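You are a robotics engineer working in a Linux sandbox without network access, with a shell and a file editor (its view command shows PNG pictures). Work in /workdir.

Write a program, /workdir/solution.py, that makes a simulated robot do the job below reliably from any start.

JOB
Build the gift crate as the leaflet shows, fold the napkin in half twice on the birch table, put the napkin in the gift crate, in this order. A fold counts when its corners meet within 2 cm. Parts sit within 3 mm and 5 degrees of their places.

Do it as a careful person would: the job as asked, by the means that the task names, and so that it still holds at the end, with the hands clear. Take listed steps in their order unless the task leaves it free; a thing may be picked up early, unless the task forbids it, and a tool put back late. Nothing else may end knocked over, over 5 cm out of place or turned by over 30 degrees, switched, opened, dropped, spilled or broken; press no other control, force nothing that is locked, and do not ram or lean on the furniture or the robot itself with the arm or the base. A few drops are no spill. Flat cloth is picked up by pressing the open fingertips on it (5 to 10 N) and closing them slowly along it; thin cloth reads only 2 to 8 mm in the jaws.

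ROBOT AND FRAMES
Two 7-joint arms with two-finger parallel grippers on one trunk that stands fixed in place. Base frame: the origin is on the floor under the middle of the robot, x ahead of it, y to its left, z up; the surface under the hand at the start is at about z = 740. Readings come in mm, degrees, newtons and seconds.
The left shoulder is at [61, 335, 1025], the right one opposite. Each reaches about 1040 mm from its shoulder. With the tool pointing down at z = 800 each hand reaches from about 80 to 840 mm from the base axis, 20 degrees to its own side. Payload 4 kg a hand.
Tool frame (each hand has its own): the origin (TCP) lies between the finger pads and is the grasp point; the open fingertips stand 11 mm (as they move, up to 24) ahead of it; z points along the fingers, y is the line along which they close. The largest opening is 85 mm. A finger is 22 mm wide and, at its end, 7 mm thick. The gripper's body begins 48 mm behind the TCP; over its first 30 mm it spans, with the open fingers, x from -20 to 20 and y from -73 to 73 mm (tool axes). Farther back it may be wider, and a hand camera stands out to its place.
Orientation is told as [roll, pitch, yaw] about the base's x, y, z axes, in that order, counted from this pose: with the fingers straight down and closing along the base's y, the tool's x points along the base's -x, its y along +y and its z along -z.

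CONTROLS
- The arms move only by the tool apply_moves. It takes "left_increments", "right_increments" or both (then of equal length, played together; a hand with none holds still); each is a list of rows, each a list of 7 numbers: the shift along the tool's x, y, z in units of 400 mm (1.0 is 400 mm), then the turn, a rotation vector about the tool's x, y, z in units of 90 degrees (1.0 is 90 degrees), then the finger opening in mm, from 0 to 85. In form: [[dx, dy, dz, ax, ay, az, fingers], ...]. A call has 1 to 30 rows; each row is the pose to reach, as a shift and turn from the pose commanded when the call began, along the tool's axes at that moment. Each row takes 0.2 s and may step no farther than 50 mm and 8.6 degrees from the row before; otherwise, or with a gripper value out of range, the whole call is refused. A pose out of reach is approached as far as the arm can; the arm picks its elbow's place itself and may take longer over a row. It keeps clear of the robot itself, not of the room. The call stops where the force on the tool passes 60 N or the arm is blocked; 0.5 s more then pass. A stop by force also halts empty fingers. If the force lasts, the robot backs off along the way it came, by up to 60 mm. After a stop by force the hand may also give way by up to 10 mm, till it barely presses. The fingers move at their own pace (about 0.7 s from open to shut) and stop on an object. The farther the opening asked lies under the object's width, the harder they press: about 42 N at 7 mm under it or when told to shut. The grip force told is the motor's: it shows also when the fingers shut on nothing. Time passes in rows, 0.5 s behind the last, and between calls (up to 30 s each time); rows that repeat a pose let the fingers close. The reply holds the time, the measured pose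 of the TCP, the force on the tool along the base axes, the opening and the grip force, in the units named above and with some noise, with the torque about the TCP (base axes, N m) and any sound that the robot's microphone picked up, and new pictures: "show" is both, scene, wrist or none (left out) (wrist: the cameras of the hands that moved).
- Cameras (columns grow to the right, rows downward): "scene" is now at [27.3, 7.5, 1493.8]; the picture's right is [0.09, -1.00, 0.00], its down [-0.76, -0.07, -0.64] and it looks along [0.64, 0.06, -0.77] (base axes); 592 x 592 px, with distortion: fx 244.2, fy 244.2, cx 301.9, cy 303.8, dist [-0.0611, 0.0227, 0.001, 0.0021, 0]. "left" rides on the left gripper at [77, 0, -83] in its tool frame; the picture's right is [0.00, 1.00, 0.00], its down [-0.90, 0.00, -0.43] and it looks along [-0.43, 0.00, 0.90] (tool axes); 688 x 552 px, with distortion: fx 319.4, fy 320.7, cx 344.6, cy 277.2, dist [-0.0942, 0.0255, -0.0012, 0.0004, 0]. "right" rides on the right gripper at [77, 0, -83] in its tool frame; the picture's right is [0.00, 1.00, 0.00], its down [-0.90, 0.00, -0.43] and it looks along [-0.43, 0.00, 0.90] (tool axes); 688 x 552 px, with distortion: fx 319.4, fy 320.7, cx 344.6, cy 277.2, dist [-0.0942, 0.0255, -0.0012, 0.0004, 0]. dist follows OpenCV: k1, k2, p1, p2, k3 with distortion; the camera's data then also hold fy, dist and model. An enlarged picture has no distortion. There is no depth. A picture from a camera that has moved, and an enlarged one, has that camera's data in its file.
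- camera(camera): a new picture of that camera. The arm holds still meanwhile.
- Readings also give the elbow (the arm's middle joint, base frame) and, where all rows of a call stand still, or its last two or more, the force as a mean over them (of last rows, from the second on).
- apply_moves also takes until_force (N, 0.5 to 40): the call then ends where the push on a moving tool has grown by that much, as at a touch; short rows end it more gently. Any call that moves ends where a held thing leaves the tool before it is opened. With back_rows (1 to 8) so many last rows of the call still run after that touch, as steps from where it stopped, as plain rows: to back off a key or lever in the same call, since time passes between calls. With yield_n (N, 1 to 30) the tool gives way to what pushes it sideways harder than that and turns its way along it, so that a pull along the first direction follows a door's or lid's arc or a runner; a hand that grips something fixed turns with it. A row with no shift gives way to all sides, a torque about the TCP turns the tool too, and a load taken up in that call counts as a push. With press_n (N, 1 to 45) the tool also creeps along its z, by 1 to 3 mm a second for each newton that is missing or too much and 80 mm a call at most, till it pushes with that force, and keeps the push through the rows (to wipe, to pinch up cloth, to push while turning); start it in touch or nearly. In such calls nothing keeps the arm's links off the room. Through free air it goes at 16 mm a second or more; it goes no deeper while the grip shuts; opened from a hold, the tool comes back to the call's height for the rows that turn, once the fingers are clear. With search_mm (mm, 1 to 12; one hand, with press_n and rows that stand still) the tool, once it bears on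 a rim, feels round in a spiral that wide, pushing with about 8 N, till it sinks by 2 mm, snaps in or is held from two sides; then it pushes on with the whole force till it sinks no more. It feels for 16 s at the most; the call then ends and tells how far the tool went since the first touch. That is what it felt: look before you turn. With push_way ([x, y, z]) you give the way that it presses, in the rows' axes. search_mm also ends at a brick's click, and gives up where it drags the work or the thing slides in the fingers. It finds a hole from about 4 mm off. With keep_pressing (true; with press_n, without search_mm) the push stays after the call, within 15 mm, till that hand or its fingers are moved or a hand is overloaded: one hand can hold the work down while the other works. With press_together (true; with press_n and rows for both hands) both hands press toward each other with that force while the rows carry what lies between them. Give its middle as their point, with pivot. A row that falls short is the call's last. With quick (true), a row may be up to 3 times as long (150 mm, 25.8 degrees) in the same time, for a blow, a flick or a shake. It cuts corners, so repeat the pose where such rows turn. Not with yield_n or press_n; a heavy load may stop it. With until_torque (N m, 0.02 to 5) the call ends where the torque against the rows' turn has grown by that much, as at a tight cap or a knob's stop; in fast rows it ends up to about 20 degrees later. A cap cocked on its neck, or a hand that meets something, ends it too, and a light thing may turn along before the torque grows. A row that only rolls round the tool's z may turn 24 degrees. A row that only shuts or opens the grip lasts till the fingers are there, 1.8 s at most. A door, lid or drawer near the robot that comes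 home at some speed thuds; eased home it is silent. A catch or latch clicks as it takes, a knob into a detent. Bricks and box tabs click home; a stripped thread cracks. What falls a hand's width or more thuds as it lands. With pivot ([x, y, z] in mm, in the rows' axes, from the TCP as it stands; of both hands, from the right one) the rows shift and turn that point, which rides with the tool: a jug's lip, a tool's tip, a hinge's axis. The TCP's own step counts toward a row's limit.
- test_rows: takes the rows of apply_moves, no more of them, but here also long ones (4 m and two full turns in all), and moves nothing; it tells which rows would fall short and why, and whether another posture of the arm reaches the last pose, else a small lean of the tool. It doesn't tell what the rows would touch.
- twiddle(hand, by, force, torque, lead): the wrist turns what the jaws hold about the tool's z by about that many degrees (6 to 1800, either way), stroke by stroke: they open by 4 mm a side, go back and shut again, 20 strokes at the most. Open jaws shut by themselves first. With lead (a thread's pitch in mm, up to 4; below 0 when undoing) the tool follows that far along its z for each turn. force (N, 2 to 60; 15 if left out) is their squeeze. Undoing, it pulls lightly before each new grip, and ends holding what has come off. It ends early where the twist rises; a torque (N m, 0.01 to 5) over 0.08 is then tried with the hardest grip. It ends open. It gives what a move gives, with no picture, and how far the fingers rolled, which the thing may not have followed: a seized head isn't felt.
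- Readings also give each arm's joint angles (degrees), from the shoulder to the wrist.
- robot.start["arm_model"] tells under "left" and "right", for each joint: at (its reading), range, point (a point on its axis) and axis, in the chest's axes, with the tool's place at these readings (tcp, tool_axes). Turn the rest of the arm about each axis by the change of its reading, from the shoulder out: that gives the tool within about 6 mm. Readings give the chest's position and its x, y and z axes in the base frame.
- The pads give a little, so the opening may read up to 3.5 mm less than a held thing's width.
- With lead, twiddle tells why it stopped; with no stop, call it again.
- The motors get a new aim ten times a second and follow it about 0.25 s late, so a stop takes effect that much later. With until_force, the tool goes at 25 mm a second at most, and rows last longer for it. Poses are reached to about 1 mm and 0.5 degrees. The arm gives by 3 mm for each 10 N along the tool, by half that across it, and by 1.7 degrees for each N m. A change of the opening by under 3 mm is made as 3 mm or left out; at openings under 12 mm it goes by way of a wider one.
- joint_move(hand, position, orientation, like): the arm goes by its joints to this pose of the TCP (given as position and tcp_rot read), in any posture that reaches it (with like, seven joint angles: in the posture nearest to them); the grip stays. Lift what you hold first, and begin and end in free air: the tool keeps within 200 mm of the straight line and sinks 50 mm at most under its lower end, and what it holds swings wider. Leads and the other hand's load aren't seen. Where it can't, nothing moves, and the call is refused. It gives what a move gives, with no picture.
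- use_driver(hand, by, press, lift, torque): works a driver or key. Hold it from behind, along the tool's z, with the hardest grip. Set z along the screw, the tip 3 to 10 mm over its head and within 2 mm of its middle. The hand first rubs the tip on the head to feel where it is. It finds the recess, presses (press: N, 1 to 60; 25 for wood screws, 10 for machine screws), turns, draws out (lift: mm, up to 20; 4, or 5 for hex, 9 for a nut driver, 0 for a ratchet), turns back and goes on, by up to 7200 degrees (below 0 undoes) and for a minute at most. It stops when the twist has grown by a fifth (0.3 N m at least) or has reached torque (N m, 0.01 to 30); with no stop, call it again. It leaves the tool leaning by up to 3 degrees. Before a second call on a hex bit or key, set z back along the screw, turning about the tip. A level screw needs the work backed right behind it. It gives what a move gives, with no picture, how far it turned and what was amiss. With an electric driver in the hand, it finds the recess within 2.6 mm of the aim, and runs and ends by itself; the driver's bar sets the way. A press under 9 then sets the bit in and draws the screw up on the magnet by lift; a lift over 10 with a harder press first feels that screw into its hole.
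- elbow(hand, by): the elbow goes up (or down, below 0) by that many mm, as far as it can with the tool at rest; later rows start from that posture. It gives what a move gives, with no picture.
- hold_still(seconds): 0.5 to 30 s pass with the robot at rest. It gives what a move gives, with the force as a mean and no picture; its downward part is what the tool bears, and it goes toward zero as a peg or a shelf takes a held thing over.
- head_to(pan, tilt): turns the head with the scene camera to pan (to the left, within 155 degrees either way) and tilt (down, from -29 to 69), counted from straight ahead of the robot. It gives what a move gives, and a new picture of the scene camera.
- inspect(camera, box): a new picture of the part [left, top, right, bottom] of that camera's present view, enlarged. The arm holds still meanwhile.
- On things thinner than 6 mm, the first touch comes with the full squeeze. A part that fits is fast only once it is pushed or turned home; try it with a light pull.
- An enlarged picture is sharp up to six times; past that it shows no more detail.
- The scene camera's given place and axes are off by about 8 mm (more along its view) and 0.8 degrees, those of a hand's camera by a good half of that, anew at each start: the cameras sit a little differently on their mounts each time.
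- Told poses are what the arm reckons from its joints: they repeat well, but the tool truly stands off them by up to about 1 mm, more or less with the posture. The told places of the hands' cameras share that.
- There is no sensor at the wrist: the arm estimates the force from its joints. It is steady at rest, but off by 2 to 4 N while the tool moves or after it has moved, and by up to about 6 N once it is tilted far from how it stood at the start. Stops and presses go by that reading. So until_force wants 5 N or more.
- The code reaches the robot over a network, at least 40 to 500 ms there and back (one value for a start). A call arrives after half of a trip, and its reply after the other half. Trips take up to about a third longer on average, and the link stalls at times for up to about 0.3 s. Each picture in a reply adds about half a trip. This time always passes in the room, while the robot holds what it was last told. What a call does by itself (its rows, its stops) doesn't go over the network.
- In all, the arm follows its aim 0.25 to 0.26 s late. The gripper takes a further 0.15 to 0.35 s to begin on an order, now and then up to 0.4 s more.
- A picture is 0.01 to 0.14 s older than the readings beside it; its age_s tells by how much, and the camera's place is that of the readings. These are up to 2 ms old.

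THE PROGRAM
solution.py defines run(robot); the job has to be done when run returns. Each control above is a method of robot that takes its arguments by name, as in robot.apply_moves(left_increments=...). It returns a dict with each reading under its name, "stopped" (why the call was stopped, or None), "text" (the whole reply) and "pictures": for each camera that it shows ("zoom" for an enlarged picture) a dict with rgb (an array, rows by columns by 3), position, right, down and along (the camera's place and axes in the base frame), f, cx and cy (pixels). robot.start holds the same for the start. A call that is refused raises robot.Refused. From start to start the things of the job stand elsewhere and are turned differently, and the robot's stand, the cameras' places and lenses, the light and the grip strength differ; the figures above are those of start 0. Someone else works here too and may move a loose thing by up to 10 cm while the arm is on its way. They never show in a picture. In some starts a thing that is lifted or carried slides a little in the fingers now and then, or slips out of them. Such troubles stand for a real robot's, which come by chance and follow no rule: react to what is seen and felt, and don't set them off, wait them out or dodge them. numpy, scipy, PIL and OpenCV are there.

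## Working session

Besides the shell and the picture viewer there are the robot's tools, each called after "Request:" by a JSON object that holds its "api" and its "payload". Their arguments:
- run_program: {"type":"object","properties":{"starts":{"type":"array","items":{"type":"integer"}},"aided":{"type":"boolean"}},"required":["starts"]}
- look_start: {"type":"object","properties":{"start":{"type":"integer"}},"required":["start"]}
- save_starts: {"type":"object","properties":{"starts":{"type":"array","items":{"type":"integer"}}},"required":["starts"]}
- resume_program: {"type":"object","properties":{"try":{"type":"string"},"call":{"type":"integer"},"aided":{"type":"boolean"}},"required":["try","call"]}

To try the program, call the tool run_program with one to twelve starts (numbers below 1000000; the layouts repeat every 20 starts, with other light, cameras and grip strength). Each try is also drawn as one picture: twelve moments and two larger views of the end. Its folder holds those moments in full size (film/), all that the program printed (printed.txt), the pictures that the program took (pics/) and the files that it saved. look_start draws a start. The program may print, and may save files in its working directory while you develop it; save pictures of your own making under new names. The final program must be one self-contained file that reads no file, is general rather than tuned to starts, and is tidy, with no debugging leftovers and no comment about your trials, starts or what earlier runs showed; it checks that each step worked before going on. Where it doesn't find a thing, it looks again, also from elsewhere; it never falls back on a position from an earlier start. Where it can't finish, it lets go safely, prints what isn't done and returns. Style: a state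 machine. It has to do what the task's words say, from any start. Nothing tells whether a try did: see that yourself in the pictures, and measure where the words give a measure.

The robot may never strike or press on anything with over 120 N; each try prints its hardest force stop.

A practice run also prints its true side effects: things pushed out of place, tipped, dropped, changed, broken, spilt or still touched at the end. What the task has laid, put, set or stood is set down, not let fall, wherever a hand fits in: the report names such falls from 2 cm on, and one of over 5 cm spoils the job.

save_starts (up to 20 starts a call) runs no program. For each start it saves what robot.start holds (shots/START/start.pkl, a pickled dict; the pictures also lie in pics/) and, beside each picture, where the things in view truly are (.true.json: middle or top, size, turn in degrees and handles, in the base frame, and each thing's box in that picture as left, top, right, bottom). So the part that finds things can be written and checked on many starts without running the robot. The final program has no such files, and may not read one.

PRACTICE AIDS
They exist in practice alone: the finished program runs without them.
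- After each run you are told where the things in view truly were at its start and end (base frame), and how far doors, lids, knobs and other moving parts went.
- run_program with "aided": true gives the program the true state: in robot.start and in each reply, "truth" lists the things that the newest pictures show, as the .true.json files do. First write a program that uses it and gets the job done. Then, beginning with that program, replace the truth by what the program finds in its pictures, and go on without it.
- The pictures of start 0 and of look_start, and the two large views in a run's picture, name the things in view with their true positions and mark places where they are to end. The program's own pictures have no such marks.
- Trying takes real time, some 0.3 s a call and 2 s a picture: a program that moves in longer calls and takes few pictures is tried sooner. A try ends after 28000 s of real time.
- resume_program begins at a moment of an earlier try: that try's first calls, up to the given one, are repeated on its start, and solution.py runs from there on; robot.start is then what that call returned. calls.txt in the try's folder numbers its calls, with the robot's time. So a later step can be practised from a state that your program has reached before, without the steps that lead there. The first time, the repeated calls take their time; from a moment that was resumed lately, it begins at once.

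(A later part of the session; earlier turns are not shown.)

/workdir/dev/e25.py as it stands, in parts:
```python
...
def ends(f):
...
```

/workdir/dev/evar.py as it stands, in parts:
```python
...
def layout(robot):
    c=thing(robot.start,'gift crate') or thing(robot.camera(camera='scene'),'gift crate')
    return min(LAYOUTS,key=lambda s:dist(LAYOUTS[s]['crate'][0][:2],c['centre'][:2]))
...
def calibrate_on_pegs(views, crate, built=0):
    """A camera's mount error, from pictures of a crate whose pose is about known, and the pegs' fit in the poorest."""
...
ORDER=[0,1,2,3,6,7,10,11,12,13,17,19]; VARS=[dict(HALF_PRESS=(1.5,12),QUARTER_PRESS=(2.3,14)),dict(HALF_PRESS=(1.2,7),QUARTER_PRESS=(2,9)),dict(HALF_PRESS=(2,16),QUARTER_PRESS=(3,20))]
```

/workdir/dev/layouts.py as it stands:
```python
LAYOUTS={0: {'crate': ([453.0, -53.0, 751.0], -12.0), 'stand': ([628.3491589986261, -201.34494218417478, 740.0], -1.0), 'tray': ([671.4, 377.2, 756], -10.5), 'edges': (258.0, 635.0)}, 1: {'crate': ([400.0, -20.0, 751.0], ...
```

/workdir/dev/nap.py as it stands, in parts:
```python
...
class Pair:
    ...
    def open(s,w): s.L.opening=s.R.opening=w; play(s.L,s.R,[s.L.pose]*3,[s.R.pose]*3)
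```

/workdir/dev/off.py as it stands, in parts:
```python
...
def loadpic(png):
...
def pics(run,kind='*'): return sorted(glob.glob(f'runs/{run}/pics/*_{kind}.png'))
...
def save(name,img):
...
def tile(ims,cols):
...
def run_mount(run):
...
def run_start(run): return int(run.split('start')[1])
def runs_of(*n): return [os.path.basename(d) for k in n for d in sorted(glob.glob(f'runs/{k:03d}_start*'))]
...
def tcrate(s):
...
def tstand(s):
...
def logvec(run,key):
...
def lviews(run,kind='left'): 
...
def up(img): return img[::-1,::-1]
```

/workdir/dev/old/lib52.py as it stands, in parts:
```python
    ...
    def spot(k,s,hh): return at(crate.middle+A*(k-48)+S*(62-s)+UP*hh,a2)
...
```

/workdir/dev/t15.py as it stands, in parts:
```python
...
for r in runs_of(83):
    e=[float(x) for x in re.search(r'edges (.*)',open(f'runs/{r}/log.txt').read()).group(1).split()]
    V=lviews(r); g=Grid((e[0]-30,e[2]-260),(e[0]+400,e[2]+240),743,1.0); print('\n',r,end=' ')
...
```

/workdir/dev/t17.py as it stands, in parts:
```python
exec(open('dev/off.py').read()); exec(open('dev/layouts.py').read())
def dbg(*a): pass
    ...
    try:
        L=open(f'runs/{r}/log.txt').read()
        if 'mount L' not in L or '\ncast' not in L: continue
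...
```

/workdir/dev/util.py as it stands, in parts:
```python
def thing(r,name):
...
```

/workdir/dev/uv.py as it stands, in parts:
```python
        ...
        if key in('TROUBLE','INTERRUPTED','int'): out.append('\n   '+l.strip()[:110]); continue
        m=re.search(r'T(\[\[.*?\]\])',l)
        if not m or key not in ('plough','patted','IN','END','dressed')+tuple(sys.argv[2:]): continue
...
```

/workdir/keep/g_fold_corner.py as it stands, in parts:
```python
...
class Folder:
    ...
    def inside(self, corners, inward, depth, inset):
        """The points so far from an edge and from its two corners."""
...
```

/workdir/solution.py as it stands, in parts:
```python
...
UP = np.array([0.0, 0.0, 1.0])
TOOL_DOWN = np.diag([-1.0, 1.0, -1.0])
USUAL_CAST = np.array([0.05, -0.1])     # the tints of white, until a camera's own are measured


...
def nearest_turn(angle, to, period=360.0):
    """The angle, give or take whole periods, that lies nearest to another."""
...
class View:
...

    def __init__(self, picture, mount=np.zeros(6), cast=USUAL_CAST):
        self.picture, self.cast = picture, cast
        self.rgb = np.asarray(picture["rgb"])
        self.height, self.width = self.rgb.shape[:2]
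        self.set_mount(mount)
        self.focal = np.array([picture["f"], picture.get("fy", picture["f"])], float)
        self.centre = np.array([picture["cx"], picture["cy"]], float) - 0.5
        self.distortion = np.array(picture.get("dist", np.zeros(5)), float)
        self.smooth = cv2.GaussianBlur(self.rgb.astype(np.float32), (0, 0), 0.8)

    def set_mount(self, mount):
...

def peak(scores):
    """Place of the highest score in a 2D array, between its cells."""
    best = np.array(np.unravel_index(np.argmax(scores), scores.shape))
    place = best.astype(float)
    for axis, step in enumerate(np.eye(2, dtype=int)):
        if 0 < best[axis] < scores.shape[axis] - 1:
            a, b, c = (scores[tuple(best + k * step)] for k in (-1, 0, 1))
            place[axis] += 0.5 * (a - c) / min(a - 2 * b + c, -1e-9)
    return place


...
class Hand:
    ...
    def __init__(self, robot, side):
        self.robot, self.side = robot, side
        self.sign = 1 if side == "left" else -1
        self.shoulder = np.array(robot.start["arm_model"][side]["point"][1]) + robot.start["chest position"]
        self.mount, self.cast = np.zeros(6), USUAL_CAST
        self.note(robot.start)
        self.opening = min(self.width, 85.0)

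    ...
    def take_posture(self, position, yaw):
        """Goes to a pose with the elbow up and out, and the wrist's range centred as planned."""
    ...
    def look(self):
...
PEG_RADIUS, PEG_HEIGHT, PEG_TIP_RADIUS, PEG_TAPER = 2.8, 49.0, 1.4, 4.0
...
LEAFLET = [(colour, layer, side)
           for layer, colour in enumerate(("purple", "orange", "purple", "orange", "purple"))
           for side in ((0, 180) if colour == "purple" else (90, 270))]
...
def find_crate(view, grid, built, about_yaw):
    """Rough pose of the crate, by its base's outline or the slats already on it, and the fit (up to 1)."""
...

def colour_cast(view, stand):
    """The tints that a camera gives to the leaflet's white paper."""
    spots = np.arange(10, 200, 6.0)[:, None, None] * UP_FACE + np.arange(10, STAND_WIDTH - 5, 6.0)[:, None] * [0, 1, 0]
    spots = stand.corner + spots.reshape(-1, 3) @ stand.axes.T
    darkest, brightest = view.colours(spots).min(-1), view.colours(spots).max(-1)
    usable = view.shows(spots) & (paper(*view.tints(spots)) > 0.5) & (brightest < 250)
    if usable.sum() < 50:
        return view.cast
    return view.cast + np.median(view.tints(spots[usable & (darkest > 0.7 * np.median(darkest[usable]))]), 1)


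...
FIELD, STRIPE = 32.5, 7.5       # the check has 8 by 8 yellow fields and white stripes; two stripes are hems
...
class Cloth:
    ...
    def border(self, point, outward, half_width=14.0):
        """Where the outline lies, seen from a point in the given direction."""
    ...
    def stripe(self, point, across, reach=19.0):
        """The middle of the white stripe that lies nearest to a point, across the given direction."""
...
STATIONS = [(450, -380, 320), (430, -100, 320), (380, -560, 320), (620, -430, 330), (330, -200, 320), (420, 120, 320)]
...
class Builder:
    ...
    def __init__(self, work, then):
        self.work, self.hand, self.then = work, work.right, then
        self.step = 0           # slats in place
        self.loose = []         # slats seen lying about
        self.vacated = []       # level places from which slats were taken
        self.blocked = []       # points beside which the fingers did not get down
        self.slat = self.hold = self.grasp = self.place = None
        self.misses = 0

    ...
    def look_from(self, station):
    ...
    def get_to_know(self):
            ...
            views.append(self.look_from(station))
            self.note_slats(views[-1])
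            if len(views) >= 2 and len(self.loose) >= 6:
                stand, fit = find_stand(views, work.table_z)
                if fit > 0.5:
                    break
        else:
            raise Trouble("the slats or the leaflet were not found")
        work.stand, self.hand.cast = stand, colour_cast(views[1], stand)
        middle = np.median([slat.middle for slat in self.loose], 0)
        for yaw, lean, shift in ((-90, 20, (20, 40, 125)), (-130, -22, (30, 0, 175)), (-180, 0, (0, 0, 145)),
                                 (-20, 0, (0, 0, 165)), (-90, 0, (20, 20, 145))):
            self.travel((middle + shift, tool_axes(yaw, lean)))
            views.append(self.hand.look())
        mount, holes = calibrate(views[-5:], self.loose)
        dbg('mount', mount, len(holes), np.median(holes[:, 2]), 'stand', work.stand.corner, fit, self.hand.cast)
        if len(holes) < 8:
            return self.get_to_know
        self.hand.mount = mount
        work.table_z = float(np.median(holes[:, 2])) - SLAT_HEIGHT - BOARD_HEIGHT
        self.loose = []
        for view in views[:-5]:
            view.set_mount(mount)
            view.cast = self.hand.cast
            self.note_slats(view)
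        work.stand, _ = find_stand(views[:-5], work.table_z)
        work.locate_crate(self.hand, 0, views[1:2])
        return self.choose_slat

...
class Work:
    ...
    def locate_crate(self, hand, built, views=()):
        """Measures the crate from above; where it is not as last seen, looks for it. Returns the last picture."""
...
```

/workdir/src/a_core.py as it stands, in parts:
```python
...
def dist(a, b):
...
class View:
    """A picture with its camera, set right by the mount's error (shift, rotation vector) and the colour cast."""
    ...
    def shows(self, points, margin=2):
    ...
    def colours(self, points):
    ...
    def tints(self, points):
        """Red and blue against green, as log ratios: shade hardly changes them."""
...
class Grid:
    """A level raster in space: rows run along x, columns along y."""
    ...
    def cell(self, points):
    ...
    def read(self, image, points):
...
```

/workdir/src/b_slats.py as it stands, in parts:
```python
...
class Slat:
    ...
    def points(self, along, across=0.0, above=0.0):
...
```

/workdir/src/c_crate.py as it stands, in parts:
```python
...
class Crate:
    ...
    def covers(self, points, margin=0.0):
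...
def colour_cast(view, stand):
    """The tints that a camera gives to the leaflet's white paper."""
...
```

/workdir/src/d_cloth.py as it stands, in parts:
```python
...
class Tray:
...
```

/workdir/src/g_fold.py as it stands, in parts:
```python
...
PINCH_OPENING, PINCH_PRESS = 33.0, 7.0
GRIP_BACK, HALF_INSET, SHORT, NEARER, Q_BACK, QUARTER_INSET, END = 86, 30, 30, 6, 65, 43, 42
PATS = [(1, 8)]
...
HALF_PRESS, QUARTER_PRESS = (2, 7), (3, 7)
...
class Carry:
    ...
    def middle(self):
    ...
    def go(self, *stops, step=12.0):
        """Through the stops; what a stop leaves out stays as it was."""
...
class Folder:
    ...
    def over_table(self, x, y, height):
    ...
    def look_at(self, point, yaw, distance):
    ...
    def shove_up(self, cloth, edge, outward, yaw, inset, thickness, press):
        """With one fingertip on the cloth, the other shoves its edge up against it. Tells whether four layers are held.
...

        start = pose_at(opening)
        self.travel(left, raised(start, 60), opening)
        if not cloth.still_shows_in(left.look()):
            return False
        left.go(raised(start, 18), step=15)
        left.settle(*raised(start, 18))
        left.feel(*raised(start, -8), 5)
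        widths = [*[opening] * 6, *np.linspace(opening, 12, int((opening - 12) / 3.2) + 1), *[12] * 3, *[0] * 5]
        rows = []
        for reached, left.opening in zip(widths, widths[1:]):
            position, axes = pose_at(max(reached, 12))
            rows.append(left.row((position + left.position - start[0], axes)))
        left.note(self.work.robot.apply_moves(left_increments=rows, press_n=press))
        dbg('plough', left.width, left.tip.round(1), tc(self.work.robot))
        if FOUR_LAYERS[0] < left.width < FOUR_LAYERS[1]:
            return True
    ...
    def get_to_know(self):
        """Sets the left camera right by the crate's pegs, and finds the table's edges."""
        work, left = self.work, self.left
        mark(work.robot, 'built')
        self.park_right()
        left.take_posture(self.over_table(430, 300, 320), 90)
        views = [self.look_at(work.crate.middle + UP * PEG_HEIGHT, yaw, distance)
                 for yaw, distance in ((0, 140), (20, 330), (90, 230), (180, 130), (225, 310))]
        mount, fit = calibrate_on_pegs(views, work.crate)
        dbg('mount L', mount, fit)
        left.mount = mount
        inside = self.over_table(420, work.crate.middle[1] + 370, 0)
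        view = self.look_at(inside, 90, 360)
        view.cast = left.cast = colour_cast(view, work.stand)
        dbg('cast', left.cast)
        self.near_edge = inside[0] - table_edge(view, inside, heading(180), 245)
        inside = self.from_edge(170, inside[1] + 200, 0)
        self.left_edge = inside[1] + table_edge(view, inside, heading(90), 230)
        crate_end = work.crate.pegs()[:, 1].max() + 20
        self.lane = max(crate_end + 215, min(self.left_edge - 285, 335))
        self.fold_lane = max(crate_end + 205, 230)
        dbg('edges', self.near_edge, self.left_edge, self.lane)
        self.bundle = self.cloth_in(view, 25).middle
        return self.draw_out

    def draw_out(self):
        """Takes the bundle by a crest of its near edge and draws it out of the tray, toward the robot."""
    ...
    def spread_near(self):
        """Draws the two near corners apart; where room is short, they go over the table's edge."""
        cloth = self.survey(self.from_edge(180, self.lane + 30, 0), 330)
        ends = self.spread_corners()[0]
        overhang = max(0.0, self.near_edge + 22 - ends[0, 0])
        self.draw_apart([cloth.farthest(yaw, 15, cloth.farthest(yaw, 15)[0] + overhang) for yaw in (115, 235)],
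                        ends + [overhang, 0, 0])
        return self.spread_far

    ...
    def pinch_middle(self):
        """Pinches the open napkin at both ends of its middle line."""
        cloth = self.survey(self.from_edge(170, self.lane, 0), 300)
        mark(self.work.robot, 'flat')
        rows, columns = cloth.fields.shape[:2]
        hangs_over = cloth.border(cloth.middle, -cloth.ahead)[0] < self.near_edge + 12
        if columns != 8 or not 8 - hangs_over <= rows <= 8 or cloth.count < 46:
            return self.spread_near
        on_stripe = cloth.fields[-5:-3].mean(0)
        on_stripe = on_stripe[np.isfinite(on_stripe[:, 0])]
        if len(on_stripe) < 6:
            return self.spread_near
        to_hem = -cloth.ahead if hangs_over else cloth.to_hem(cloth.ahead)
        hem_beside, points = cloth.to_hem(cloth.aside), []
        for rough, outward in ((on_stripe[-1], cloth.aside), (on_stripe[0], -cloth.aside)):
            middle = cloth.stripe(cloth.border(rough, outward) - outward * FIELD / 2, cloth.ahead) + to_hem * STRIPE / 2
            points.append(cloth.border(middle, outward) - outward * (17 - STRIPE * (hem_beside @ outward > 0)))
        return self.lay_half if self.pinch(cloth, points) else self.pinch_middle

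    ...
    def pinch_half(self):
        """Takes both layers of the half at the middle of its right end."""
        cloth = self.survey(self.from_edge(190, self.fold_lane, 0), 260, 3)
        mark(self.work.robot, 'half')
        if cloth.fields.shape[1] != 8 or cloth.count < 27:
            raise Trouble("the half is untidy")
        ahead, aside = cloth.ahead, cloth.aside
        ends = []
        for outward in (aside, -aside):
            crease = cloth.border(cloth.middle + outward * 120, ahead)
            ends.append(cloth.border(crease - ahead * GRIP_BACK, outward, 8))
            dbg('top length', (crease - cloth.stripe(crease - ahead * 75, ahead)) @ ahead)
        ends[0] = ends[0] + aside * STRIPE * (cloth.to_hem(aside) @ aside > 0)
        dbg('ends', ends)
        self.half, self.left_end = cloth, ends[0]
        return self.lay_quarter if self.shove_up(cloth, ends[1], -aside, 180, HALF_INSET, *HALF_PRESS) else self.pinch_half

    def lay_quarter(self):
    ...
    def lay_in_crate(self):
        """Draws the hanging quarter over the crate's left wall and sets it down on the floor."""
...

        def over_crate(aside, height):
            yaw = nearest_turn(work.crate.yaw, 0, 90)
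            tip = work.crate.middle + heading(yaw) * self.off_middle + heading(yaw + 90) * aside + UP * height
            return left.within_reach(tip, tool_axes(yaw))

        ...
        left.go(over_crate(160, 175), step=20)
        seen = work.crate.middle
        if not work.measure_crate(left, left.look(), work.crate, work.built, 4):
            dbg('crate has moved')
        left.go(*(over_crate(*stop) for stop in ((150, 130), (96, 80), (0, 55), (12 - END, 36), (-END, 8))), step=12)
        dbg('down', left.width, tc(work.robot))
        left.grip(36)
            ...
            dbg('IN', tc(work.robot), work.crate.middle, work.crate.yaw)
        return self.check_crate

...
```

```bash
cd /workdir && cat > dev/t18.py <<'E'
exec(open('dev/off.py').read()); exec(open('dev/layouts.py').read())
import ast
def dbg(*a): pass
ims=[]
for r in runs_of(107,111,112):
    L=open(f'runs/{r}/log.txt').read().split('\n')
    k=[i for i,l in enumerate(L) if l=='- spread_near']
    if not k: continue
    m=re.search(r'T(\[\[.*?\]\])',L[k[0]+1]); C=np.array(ast.literal_eval(m.group(1)))
    S=LAYOUTS[run_start(r)%20]; e=[float(x) for x in re.search(r'edges (.*)','\n'.join(L)).group(1).split()]
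    n=sum(l=='- spread_near' for l in L)
    V=lviews(r); T=Tray(*S['tray'])
    i=[j for j,v in enumerate(V) if dist(v.position[:2],T.middle[:2])<130 and v.position[2]<1090]
    if not i: continue
    v=V[i[0]+1]; g=Grid((e[0]-30,e[2]-220),(e[0]+420,e[2]+230),742,2); im=v.colours(g.points).copy()
    for j,c in enumerate(C): cv2.circle(im,tuple(int(x) for x in g.cell(c)[::-1]),3,(255,0,0) if j<2 else (0,0,255),-1)
    im=np.ascontiguousarray(up(im)); cv2.putText(im,r[9:]+f' n{n}',(4,14),0,0.5,(255,255,255)); ims.append(im)
    w=V[i[0]-1]; w.cast=np.zeros(2); gg=Grid((330,S['crate'][0][1]+270),(480,S['crate'][0][1]+470),740,5)
    print(r[9:],(np.median(w.tints(gg.points.reshape(-1,3)),1)-logvec(r,'cast')).round(2),end=' ')
save('v/a.png',tile(ims,7))
E
rm -f v/a.png; python3 dev/t18.py
```

```text
143 [ 0.13 -0.26] 160 [ 0.13 -0.27] 161 [ 0.13 -0.25] 162 [ 0.14 -0.28] 166 [ 0.13 -0.25] 167 [ 0.14 -0.26] 169 [ 0.13 -0.25] 170 [ 0.13 -0.27] 171 [ 0.13 -0.25] 172 [ 0.13 -0.25] 174 [ 0.12 -0.25] 176 [ 0.13 -0.25] 180 [ 0.13 -0.26] 182 [ 0.13 -0.24] 184 [ 0.13 -0.27] 185 [ 0.13 -0.27] 188 [ 0.13 -0.27] 189 [ 0.13 -0.25] 193 [ 0.13 -0.25] 194 [ 0.13 -0.24] 195 [ 0.14 -0.25] 197 [ 0.14 -0.24] 198 [ 0.12 -0.25] 199 [ 0.13 -0.25] 200 [ 0.12 -0.25] 201 [ 0.13 -0.27] 202 [-0.   -0.06] 203 [ 0.13 -0.26] 206 [ 0.13 -0.25] 207 [ 0.13 -0.27] 210 [ 0.13 -0.26] 211 [ 0.13 -0.27] 212 [ 0.13 -0.26] 213 [ 0.13 -0.27] 217 [ 0.13 -0.25] 219 [ 0.13 -0.27] 
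```

View /workdir/v/a.png

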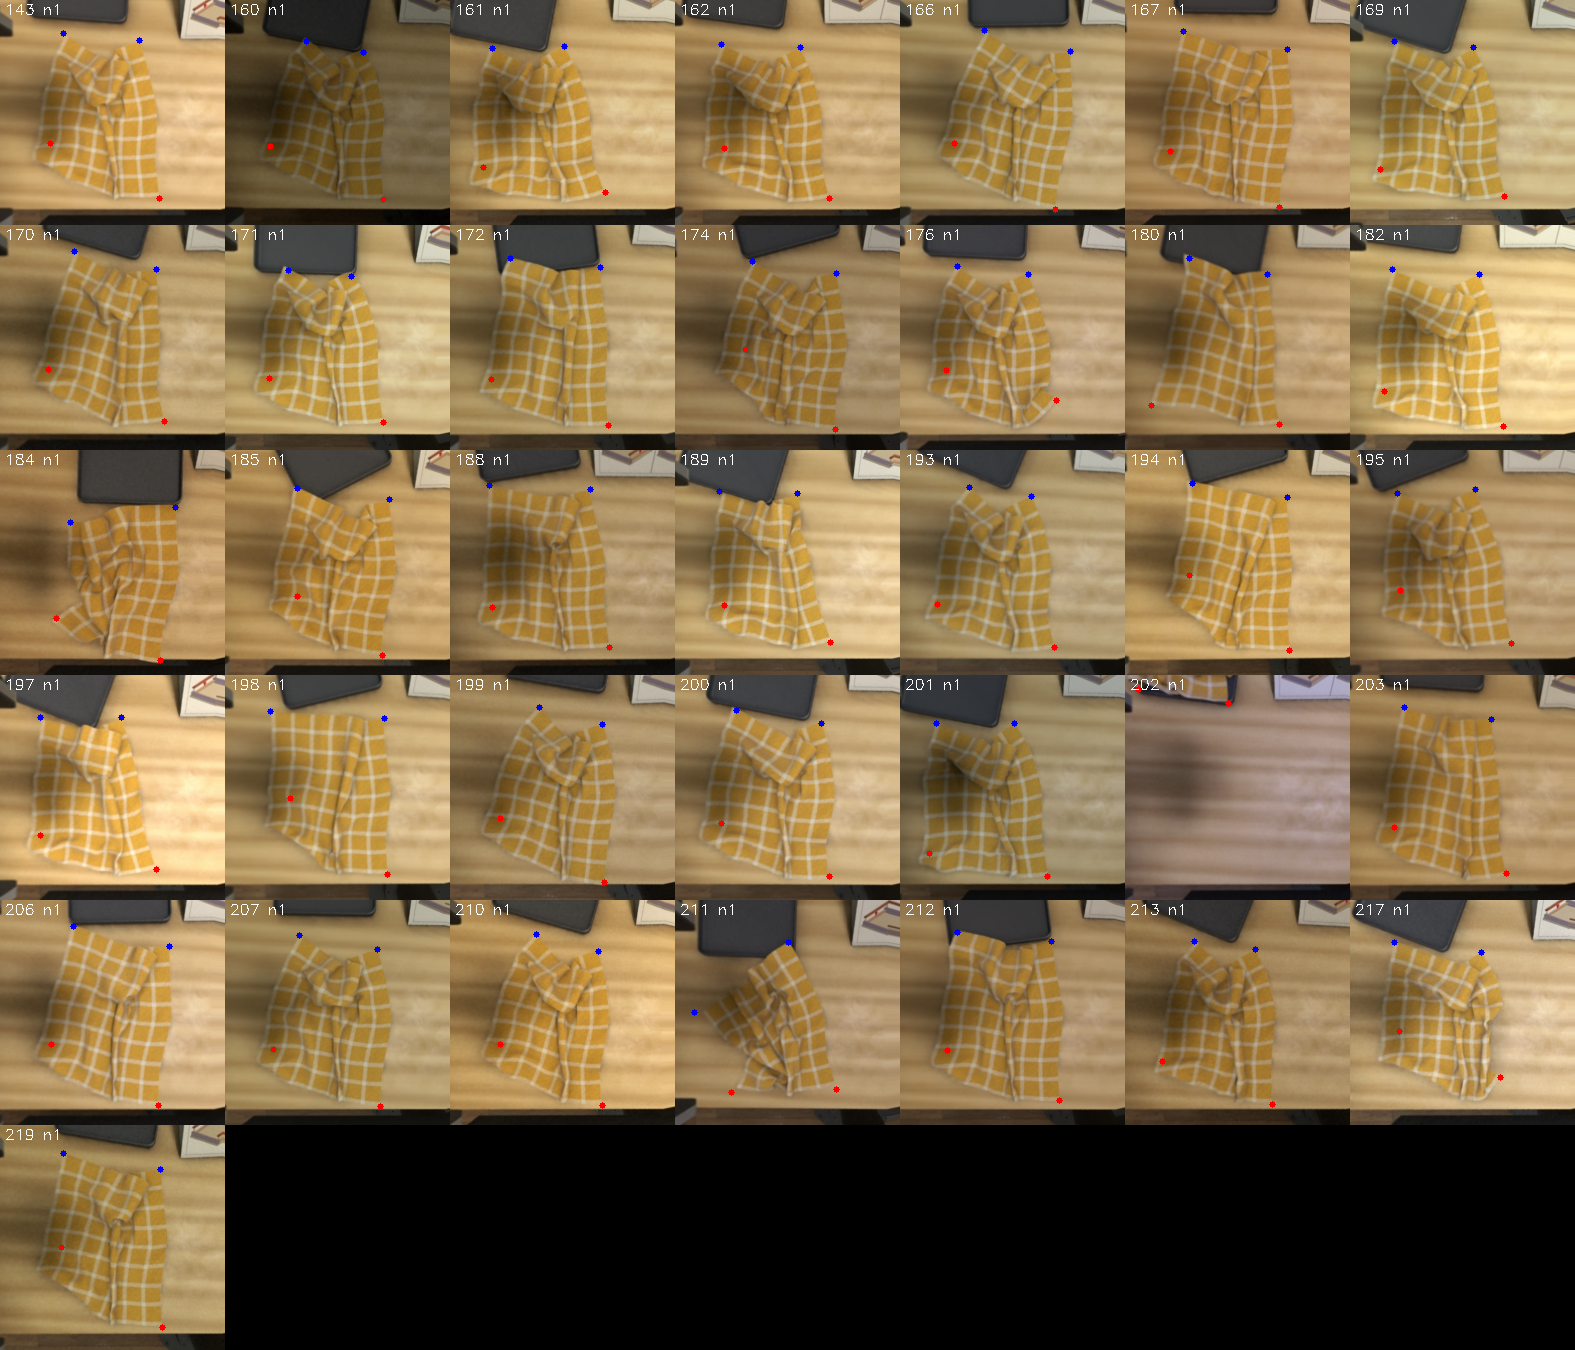

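```bash
cd /workdir && cat > dev/t19.py <<'E'
exec(open('dev/off.py').read())
def dbg(*a): pass
for r in runs_of(84):
    P=pics(r,'right'); s=run_start(r); v=View(loadpic(P[2]),run_mount(r)); c=colour_cast(v,tstand(s)); v.cast=c
    g=Grid((320,-300),(560,90),740,5); p=g.points.reshape(-1,3); p=p[v.shows(p)]
    on=tcrate(s).covers(p)
    print(r[9:],c.round(2),np.median(v.tints(p),1).round(2),np.median(v.tints(p[on]),1).round(2),np.median(v.tints(p[~on]),1).round(2))
E
python3 dev/t19.py; for d in runs/11[12]_*; do echo -n "${d: -3} "; grep -A2 -E "^- (pinch_half|smooth_q|pinch_quarter)" $d/log.txt | grep "^survey" | awk '{printf "%s n%s %s%s %s/%s | ", $2,$3,$4,$5,$10,$11}' | cut -c1-150; grep "^pinch \[" $d/log.txt | cut -c1-18 | tr '\n' ' '; grep -m2 "^top length" $d/log.txt | cut -c12-15 | tr '\n' ' '; echo; done | paste - - | cut -c1-190; grep -h "^mount L" runs/084*/log.txt | awk '{print $NF}' | cut -c1-5 | tr '\n' ' '; python3 dev/uv.py 112 survey | grep -B1 -m30 "plo.*half" | grep -A1 "sur" | cut -c1-50 | paste - - - | head -12
```

```text
102 [ 0.09 -0.1 ] [ 0.14 -0.21] [ 0.11 -0.2 ] [ 0.24 -0.24]
104 [ 0.02 -0.05] [ 0.13 -0.25] [ 0.11 -0.22] [ 0.14 -0.27]
105 [ 0.05 -0.09] [ 0.14 -0.25] [ 0.13 -0.23] [ 0.15 -0.27]
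107 [ 0.01 -0.1 ] [ 0.13 -0.25] [ 0.13 -0.23] [ 0.15 -0.27]
109 [ 0.01 -0.07] [ 0.13 -0.24] [ 0.12 -0.22] [ 0.14 -0.25]
111 [ 0.02 -0.06] [ 0.13 -0.24] [ 0.12 -0.23] [ 0.14 -0.26]
114 [ 0.08 -0.12] [ 0.13 -0.25] [ 0.12 -0.22] [ 0.15 -0.26]
117 [ 0.08 -0.12] [ 0.13 -0.25] [ 0.12 -0.23] [ 0.14 -0.26]
121 [-0.01 -0.03] [ 0.14 -0.2 ] [ 0.11 -0.18] [ 0.22 -0.24]
123 [ 0.05 -0.1 ] [ 0.13 -0.25] [ 0.12 -0.23] [ 0.14 -0.26]
132 [ 0.   -0.09] [ 0.13 -0.25] [ 0.12 -0.23] [ 0.14 -0.26]
138 [ 0.03 -0.08] [ 0.13 -0.24] [ 0.11 -0.21] [ 0.14 -0.26]
180 43608 n32 (4,8) 154/297 | 21036 n16 (4,4) 142/145 | 21048 n16 (4,4) 142/145 | 	pinch [1.5, 1.9] T 69.4 74.4 
182 45025 n32 (4,8) 155/303 | 21542 n16 (4,4) 143/146 | 21815 n16 (4,4) 143/151 | 	pinch [1.6, 2.0] T 69.9 74.8 
184 49155 n32 (4,8) 161/318 | 22893 n2 (1,2) 156/161 | 22945 n6 (2,3) 155/165 | 	pinch [2.5, 2.5] T 70.0 77.0 
185 44085 n32 (4,8) 154/300 | 21340 n16 (4,4) 142/147 | 21423 n16 (4,4) 142/148 | 	pinch [2.1, 2.3] T 68.9 74.0 
188 44960 n32 (4,8) 156/303 | 21764 n16 (4,4) 144/146 | 21613 n16 (4,4) 145/146 | 	pinch [2.1, 2.1] T 69.0 73.8 
189 42886 n32 (4,8) 152/293 | 20423 n16 (4,4) 139/143 | 20430 n16 (4,4) 139/144 | 	pinch [1.7, 2.1] T 67.5 74.2 
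193 46776 n32 (4,8) 159/309 | 30311 n4 (1,4) 161/251 | 30819 n4 (1,4) 161/254 | 	pinch [2.0, 2.4] T 69.0 74.9 
194 45229 n32 (4,8) 155/305 | 21553 n16 (4,4) 146/142 | 21707 n16 (4,4) 146/147 | 	pinch [2.4, 2.4] T 69.8 74.4 
195 44304 n32 (4,8) 155/301 | 21288 n16 (4,4) 142/145 | 21502 n16 (4,4) 144/146 | 	pinch [2.0, 2.0] T 70.5 73.8 
197 43240 n32 (4,8) 153/296 | 20666 n16 (4,4) 140/143 | 20784 n16 (4,4) 142/144 | 	pinch [2.3, 2.0] T 67.0 73.9 
198 44267 n32 (4,8) 153/302 | 21483 n16 (4,4) 144/145 | 21447 n16 (4,4) 144/145 | 	pinch [2.1, 2.5] T 68.0 74.0 
199 48737 n32 (4,8) 160/316 | 23032 n2 (1,2) 157/162 | 23803 n6 (2,3) 157/168 | 	pinch [2.4, 2.4] T 67.9 76.0 
200 49349 n32 (4,8) 161/318 | 22950 n0 (0,1) 156/164 | 22728 n0 (0,2) 155/153 | 	pinch [2.6, 2.6] T 67.5 76.4 
201 46213 n32 (4,8) 158/305 | 23145 n16 (4,4) 156/148 | 22918 n16 (4,4) 156/150 | 22803 n16 (4,4) 148/151 | 22320 n16 (4,4) 146/151 | 	pinch [1.9, 2.6] T 68.1 75.9 
202 	203 47714 n32 (4,8) 159/314 | 20789 n6 (2,3) 146/143 | 20851 n1 (1,1) 144/148 | 
pinch [2.4, 2.4] T 67.5 75.6 	206 46286 n32 (4,8) 158/308 | 21412 n5 (2,3) 145/160 | 21365 n6 (2,3) 145/158 | 
pinch [2.1, 2.1] T 69.3 74.3 	207 45534 n32 (4,8) 156/306 | 21608 n16 (4,4) 145/145 | 21633 n16 (4,4) 147/144 | 
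pinch [2.0, 2.0] T 68.9 74.3 	210 45714 n32 (4,8) 157/305 | 45397 n32 (4,8) 157/303 | 45278 n32 (4,8) 156/303 | 45268 n32 (4,8) 156/304 | 45189 n32 (4,8) 156/303 | 45240 n32 (4,8) 156/
pinch [2.0, 2.0] T 69.5 75.0 	211 
212 46608 n32 (4,8) 158/309 | 24148 n16 (4,4) 149/162 | 23833 n16 (4,4) 149/161 | 	pinch [1.6, 1.9] T 68.3 75.0 
213 45339 n32 (4,8) 155/303 | 44064 n32 (4,8) 155/295 | 21772 n16 (4,4) 146/146 | 21558 n16 (4,4) 146/146 | 	pinch [2.0, 2.0] T 69.5 73.6 
217 44319 n32 (4,8) 154/298 | 21922 n16 (4,4) 147/147 | 21583 n16 (4,4) 146/147 | 21005 n16 (4,4) 141/147 | 	pinch [2.4, 2.4] T 67.6 72.1 
219 45134 n32 (4,8) 154/303 | 44645 n32 (4,8) 154/303 | 44898 n32 (4,8) 154/303 | 22735 n16 (4,4) 146/157 | 22435 n16 (4,4) 146/157 | 	pinch [2.5, 2.0] T 69.0 74.1 
0.194 0.158 0.157 0.157 0.130 0.390 0.055 0.311 0.235 0.244 0.425    sur half 2,2,0 -3,9,0	   plo 3.2 half 2,2,0 -13,2,0	--
   sur half 2,5,0 -8,2,0	   plo 3.5 half 1,3,0 -9,0,0	--
   sur half 4,5,1 -5,7,0	   plo 2.8 half 3,4,1 -12,-2,-3	--
   sur half 2,8,1 -5,9,0	   plo 2.8 half 0,6,1 -4,8,17	--
   sur half 3,8,0 -6,8,0	   plo 2.8 half 2,6,0 -10,9,23	--
   sur half 4,8,0 -8,7,0	   plo 8.5 half 3,6,0 -9,4,0	--
   sur half 3,6,0 -9,5,0	   plo 9.5 half 2,6,0 -6,3,0	--
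   sur half 2,6,0 -7,5,0	   plo 9.2 half 3,5,0 -5,3,0	--
   sur half 3,5,0 -7,6,0	   plo 8.8 half 2,5,0 -5,3,0	--
   sur half 2,5,0 -7,5,0	   plo 8.5 half 2,5,0 -5,4,0	--
   sur half 2,5,0 -7,5,0	   plo 8.5 half 2,5,0 -5,4,0	--
   sur half 2,5,0 -7,6,0	   plo 8.5 half 2,4,0 -8,4,13	--
```

```bash
cd /workdir && cat > dev/t20.py <<'E'
exec(open('dev/off.py').read())
import ast
for r in runs_of(111,112):
    L=open(f'runs/{r}/log.txt').read().split('\n')
    k=[i for i,l in enumerate(L) if l=='- pinch_half']
    if not k: continue
    l=L[k[0]+1]; C=np.array(ast.literal_eval(re.search(r'T(\[\[.*?\]\])',l).group(1)),float)
    e=[x for x in L[k[0]:] if x.startswith('ends')][0]; E=np.array(re.findall(r'-?\d+\.\d*',e),float).reshape(2,3)
    H=[x for x in L[k[0]:] if x.startswith('plough')][0].split()[1]
    f=[x for x in L if x.startswith('survey')]; 
    fl=[i for i,l in enumerate(L) if l=='- pinch_middle']; F=np.array(ast.literal_eval(re.search(r'T(\[\[.*?\]\])',L[fl[-1]+1]).group(1)),float)
    print(r[9:],'H',H,'true len top %.0f bottom %.0f'%(dist(C[0],C[1]),dist(C[2],C[3])),'seen',l.split('] ')[1].split()[2],'| right end seen-top %.0f seen-bottom %.0f | left seen-top %.0f -bottom %.0f'%(C[1,1]-E[1,1],C[2,1]-E[1,1],E[0,1]-C[0,1],E[0,1]-C[3,1]),'flat diag %.0f'%((dist(F[0],F[2])+dist(F[1],F[3]))/2/2**.5),logvec(r,'mount L')[:3])
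E
python3 dev/t20.py
```

```text
180 H 4.8 true len top 315 bottom 315 seen 297 | right end seen-top -1 seen-bottom -2 | left seen-top -8 -bottom -7 flat diag 315 [ 0.58 -8.03 -3.69]
182 H 3.6 true len top 317 bottom 316 seen 303 | right end seen-top 1 seen-bottom -2 | left seen-top -7 -bottom -3 flat diag 314 [-0.07  5.18  2.65]
184 H 2.5 true len top 319 bottom 318 seen 318 | right end seen-top 4 seen-bottom -1 | left seen-top 2 -bottom 8 flat diag 314 [-1.18  4.11  2.6 ]
185 H 4.7 true len top 314 bottom 312 seen 300 | right end seen-top 1 seen-bottom -1 | left seen-top -7 -bottom -3 flat diag 292 [ 1.37 -4.55 -2.13]
188 H 3.8 true len top 318 bottom 315 seen 303 | right end seen-top 2 seen-bottom -2 | left seen-top -9 -bottom -2 flat diag 314 [-0.42 -8.57 -3.31]
189 H 3.1 true len top 315 bottom 313 seen 293 | right end seen-top -3 seen-bottom -1 | left seen-top -12 -bottom -12 flat diag 302 [-2.18 -0.22  3.16]
193 H 2.0 true len top 317 bottom 317 seen 309 | right end seen-top 5 seen-bottom -1 | left seen-top -6 -bottom 0 flat diag 314 [-3.16 -2.58  0.24]
194 H 2.8 true len top 315 bottom 317 seen 305 | right end seen-top 2 seen-bottom -1 | left seen-top -5 -bottom -4 flat diag 299 [ 6.16 -2.43 -0.36]
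195 H 3.6 true len top 315 bottom 316 seen 301 | right end seen-top -1 seen-bottom -2 | left seen-top -6 -bottom -6 flat diag 301 [-0.76 -0.21 -0.26]
197 H 4.9 true len top 318 bottom 311 seen 296 | right end seen-top -2 seen-bottom 0 | left seen-top -13 -bottom -8 flat diag 314 [ 4.2   0.64 -0.89]
198 H 3.6 true len top 315 bottom 312 seen 302 | right end seen-top 1 seen-bottom 1 | left seen-top -6 -bottom -3 flat diag 298 [-2.48 -1.61 -3.38]
199 H 2.4 true len top 316 bottom 319 seen 316 | right end seen-top 6 seen-bottom -2 | left seen-top 2 -bottom 7 flat diag 304 [-4.    2.26  1.42]
200 H 3.2 true len top 315 bottom 322 seen 318 | right end seen-top 6 seen-bottom -3 | left seen-top 4 -bottom 6 flat diag 302 [ 2.06 -1.35 -0.98]
201 H 3.5 true len top 318 bottom 315 seen 305 | right end seen-top 1 seen-bottom -1 | left seen-top -5 -bottom -0 flat diag 313 [-2.57  0.18 -0.63]
203 H 2.8 true len top 317 bottom 319 seen 314 | right end seen-top 8 seen-bottom 1 | left seen-top -2 -bottom 3 flat diag 302 [2.03 4.09 1.65]
206 H 2.8 true len top 316 bottom 317 seen 308 | right end seen-top 7 seen-bottom -2 | left seen-top -7 -bottom 1 flat diag 301 [2.8  2.3  5.86]
207 H 2.8 true len top 315 bottom 315 seen 306 | right end seen-top 6 seen-bottom -2 | left seen-top -7 -bottom 1 flat diag 300 [ 4.05 -4.92 -4.16]
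210 H 8.5 true len top 314 bottom 313 seen 305 | right end seen-top 5 seen-bottom -2 | left seen-top -6 -bottom 2 flat diag 299 [1.48 2.95 2.69]
212 H 3.6 true len top 319 bottom 318 seen 309 | right end seen-top 3 seen-bottom 0 | left seen-top -5 -bottom -1 flat diag 315 [-4.73 -2.26  8.68]
213 H 2.4 true len top 316 bottom 315 seen 303 | right end seen-top 4 seen-bottom -4 | left seen-top -9 -bottom -0 flat diag 306 [-6.25 -8.67 -3.95]
217 H 4.4 true len top 319 bottom 313 seen 298 | right end seen-top -1 seen-bottom 2 | left seen-top -13 -bottom -10 flat diag 266 [-0.32 -7.57 -2.77]
219 H 8.4 true len top 318 bottom 315 seen 303 | right end seen-top -1 seen-bottom -1 | left seen-top -7 -bottom -4 flat diag 294 [-0.89 -3.65 -2.61]
```

```bash
cd /workdir && cat > dev/t21.py <<'E'
exec(open('dev/off.py').read())
import ast
def dbg(*a): pass
ims=[]
for r in ['111_start184','111_start199','111_start197','111_start180']:
    L=open(f'runs/{r}/log.txt').read().split('\n'); V=lviews(r)
    for key,dz,zz in (('- pinch_half',260,743),('- pinch_quarter',200,745)):
        k=L.index(key); l=L[k+1]; C=np.array(ast.literal_eval(re.search(r'T(\[\[.*?\]\])',l).group(1)),float)
        m=np.array(re.search(r'\) \[(.*?)\]',l).group(1).split(),float)
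        vs=[v for v in V if abs(v.position[2]-(740+dz+83))<25]
        v=vs[-1]
        g=Grid(m-[110,190 if dz==260 else 110,0],m+[110,190 if dz==260 else 110,0],zz,0.6); im=v.colours(g.points).copy()
        for j,c in enumerate(C): cv2.circle(im,tuple(int(x) for x in g.cell(c)[::-1]),2,(255,0,0) if j<2 else (0,0,255),-1)
        im=np.ascontiguousarray(up(im)); cv2.putText(im,r[9:],(4,14),0,0.5,(255,255,255)); ims.append(im)
save('v/a.png',tile([np.hstack(ims[i:i+2]) for i in (0,2,4,6)],2))
E
rm -f v/a.png; python3 dev/t21.py
```

```text
(no output)
```

View /workdir/v/a.png

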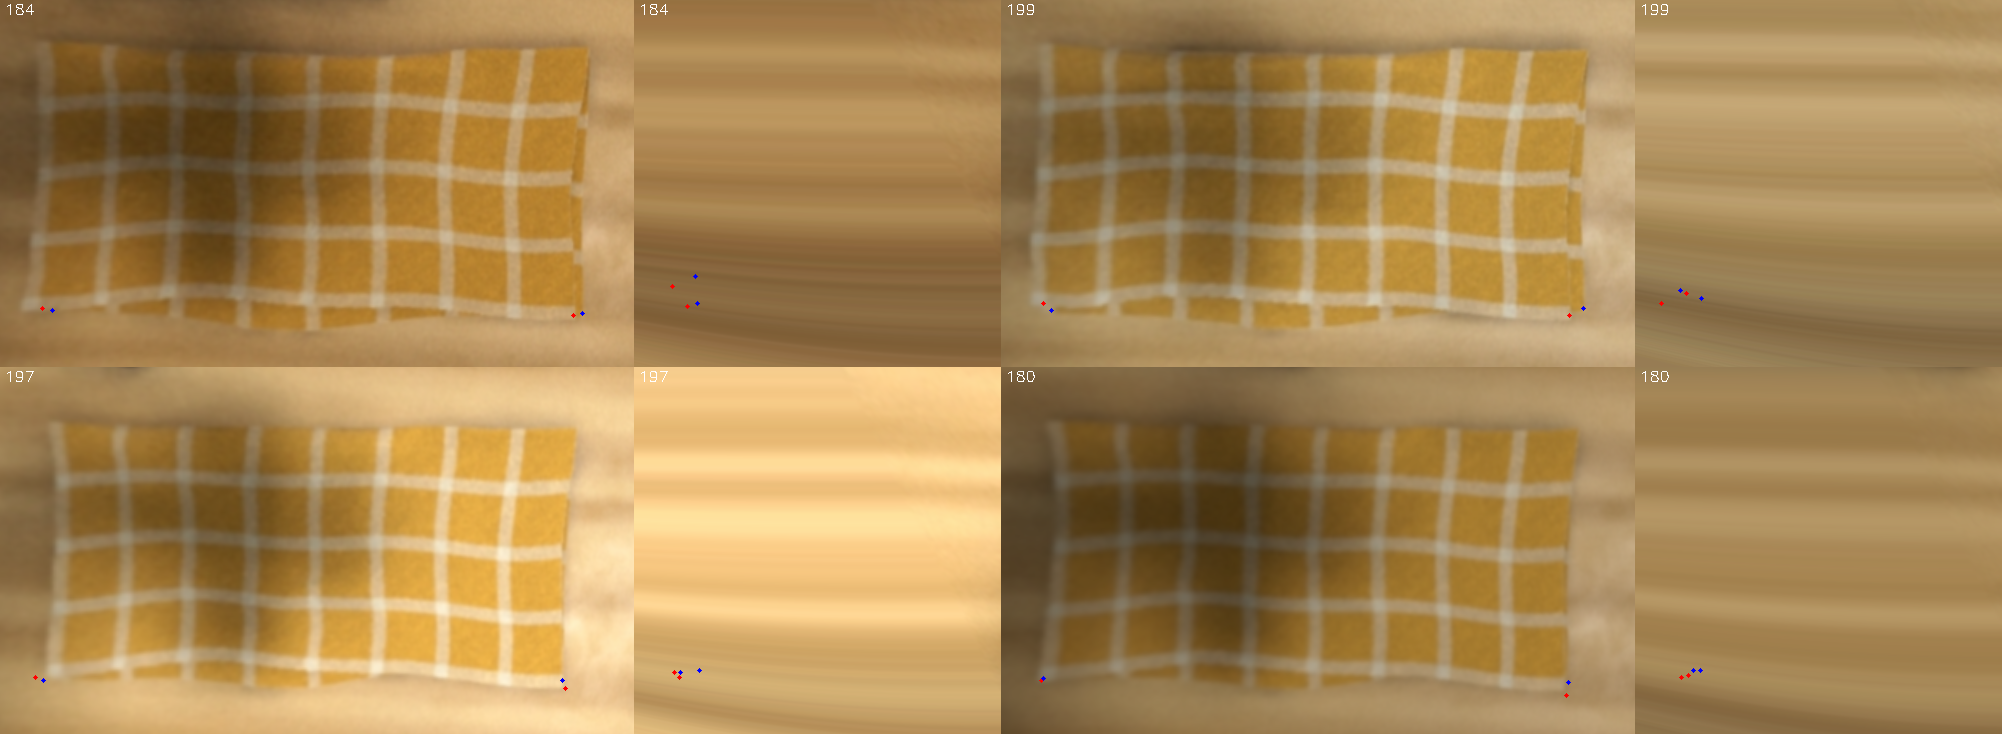

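```bash
cd /workdir && cp src/g_fold.py keep/g_fold_112.py && python3 - <<'E'
import re
def sub(f,a,b,n=1):
    s=open(f).read(); assert s.count(a)>=1,(f,a); open(f,'w').write(s.replace(a,b) if n==0 else s.replace(a,b,n))
A,C,D,F,G,Z=[f'src/{x}.py' for x in 'a_core c_crate d_cloth f_build g_fold z_run'.split()]
sub(A,"USUAL_CAST = np.array([0.05, -0.1])     # the tints of white, until a camera's own are measured\n","BIRCH_TINTS = np.array([0.13, -0.26])\n")
sub(A,"mount=np.zeros(6), cast=USUAL_CAST","mount=np.zeros(6), cast=np.zeros(2)")
sub(A,"np.zeros(6), USUAL_CAST","np.zeros(6), np.zeros(2)")
sub(A,'''def peak(scores):''','''def colour_cast(view, bare):
    """The tints that a camera gives to white, judged by the table round a bare spot."""
    return view.cast + np.median(view.tints(Grid(bare - 75, bare + 75, bare[2], 5).points), (1, 2)) - BIRCH_TINTS


def peak(scores):''')
s=open(C).read(); open(C,'w').write(s[:s.index('\n\ndef colour_cast')])
sub(F,'''        self.loose = []
        for station in STATIONS:
            views.append''','''        self.loose = []
        self.hand.cast = colour_cast(self.look_from(STATIONS[-1]), np.array([410, 205, work.table_z]))
        for station in STATIONS:
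            views.append''')
sub(F,"work.stand, self.hand.cast = stand, colour_cast(views[1], stand)","work.stand = stand")
sub(F,"            view.cast = self.hand.cast\n","")
s=open(G).read()
a=s.index("        views = [self.look_at(work.crate.middle + UP * PEG_HEIGHT"); b=s.index("        self.near_edge = inside[0] - table_edge")
s=s[:a]+'''        inside = self.over_table(420, work.crate.middle[1] + 370, 0)
        view = self.look_at(inside, 90, 360)
        view.cast = left.cast = colour_cast(view, inside)
        dbg('cast', left.cast)
        views = [self.look_at(work.crate.middle + UP * PEG_HEIGHT, yaw, distance)
                 for yaw, distance in ((20, 330), (0, 140), (90, 230), (180, 130), (225, 310))]
        mount, stray = calibrate_on_pegs(views, work.crate)
        dbg('mount L', mount, stray)
        if stray > 1.2:
            left.take_posture(self.over_table(430, 400, 320), 90)
            work.locate_crate(self.right, len(LEAFLET))
            return self.get_to_know
        left.mount = mount
        view.set_mount(mount)
'''+s[b:]
open(G,'w').write(s)
sub(G,"for yaw in (115, 235)]","for yaw in (125, 235)]")
sub(G,"widths = [*[opening] * 6, *np.linspace","widths = [opening, *np.linspace")
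sub(G,'''        for rough, outward in ((on_stripe[-1], cloth.aside), (on_stripe[0], -cloth.aside)):
            middle = cloth.stripe(cloth.border(rough, outward) - outward * FIELD / 2, cloth.ahead) + to_hem * STRIPE / 2
''','''        for rough, outward, nearer in zip(on_stripe[[-1, 0]], (cloth.aside, -cloth.aside), SKEW):
            middle = cloth.stripe(cloth.border(rough, outward) - outward * FIELD / 2, cloth.ahead)
            middle = middle + to_hem * STRIPE / 2 - cloth.ahead * nearer
''')
sub(G,'''        dbg('ends', ends)
        self.half, self.left_end = cloth, ends[0]
        return self.lay_quarter if self.shove_up(cloth, ends[1], -aside, 180, HALF_INSET, *HALF_PRESS) else self.pinch_half
''','''        recess = (cloth.stripe(ends[1] + aside * 39 - ahead * 12, aside) - ends[1]) @ aside - FIELD - STRIPE / 2
        dbg('ends', ends, 'recess', round(recess, 1))
        recess = float(np.clip(recess, 0, 7))
        self.half, self.left_end = cloth, ends[0] - aside * recess / 2
        held = self.shove_up(cloth, ends[1], -aside, 180, HALF_INSET + recess, *HALF_PRESS)
        return self.lay_quarter if held else self.pinch_half
''')
sub(G,"= 86, 30, 30, 6, 65, 43, 42","= 86, 30, 32, 7, 65, 43, 42\nSKEW = (1, 4.5)")
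s=open(G).read()
a=s.index("        seen = work.crate.middle\n"); b=s.index("        left.go(*(over_crate(*stop)")
s=s[:a]+'''        seen, fit = find_crate(left.look(), Grid(work.crate.middle - 260, work.crate.middle + 260, work.crate.middle[2], 2.5),
                               len(LEAFLET), work.crate.yaw)
        dbg('refind', seen.middle - work.crate.middle, seen.yaw - work.crate.yaw, fit)
        if fit > 0.5 and dist(seen.middle, work.crate.middle) > 8:
            work.crate = seen
            left.go(over_crate(160, 175), step=20)
'''+s[b:]
a=s.index("        yaw = nearest_turn(work.crate.yaw, 0, 90)\n        for spots in"); b=s.index("        return self.check_crate")
s=s[:a]+s[b:]
open(G,'w').write(s)
E
cat > dev/full <<'E'
# usage: full "ORDER=..; VARS=.." ; full program, module constants overridden by layout
cd /workdir; (cat dev/layouts.py; cat <<'F'
_run=run
def run(robot):
    c=thing(robot.start,'gift crate') or thing(robot.camera(camera='scene'),'gift crate')
    k=min(LAYOUTS,key=lambda s:dist(LAYOUTS[s]['crate'][0][:2],c['centre'][:2]))
    V=VARS[(ORDER.index(k) if k in ORDER else 0)%len(VARS)]; globals().update(V); dbg('VAR',k,V)
    _run(robot)
F
echo "$1") > dev/evar.py; bash dev/mk evar
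E
bash dev/full "ORDER=[0,1,2,3,4,5,6,7,8,9,10,11]; VARS=[dict(Q_BACK=65),dict(Q_BACK=48)]"; python3 -m pyflakes solution.py 2>/dev/null | head; grep -n "USUAL_CAST" -r src dev/off.py dev/util.py
```

```text
(no output)
```

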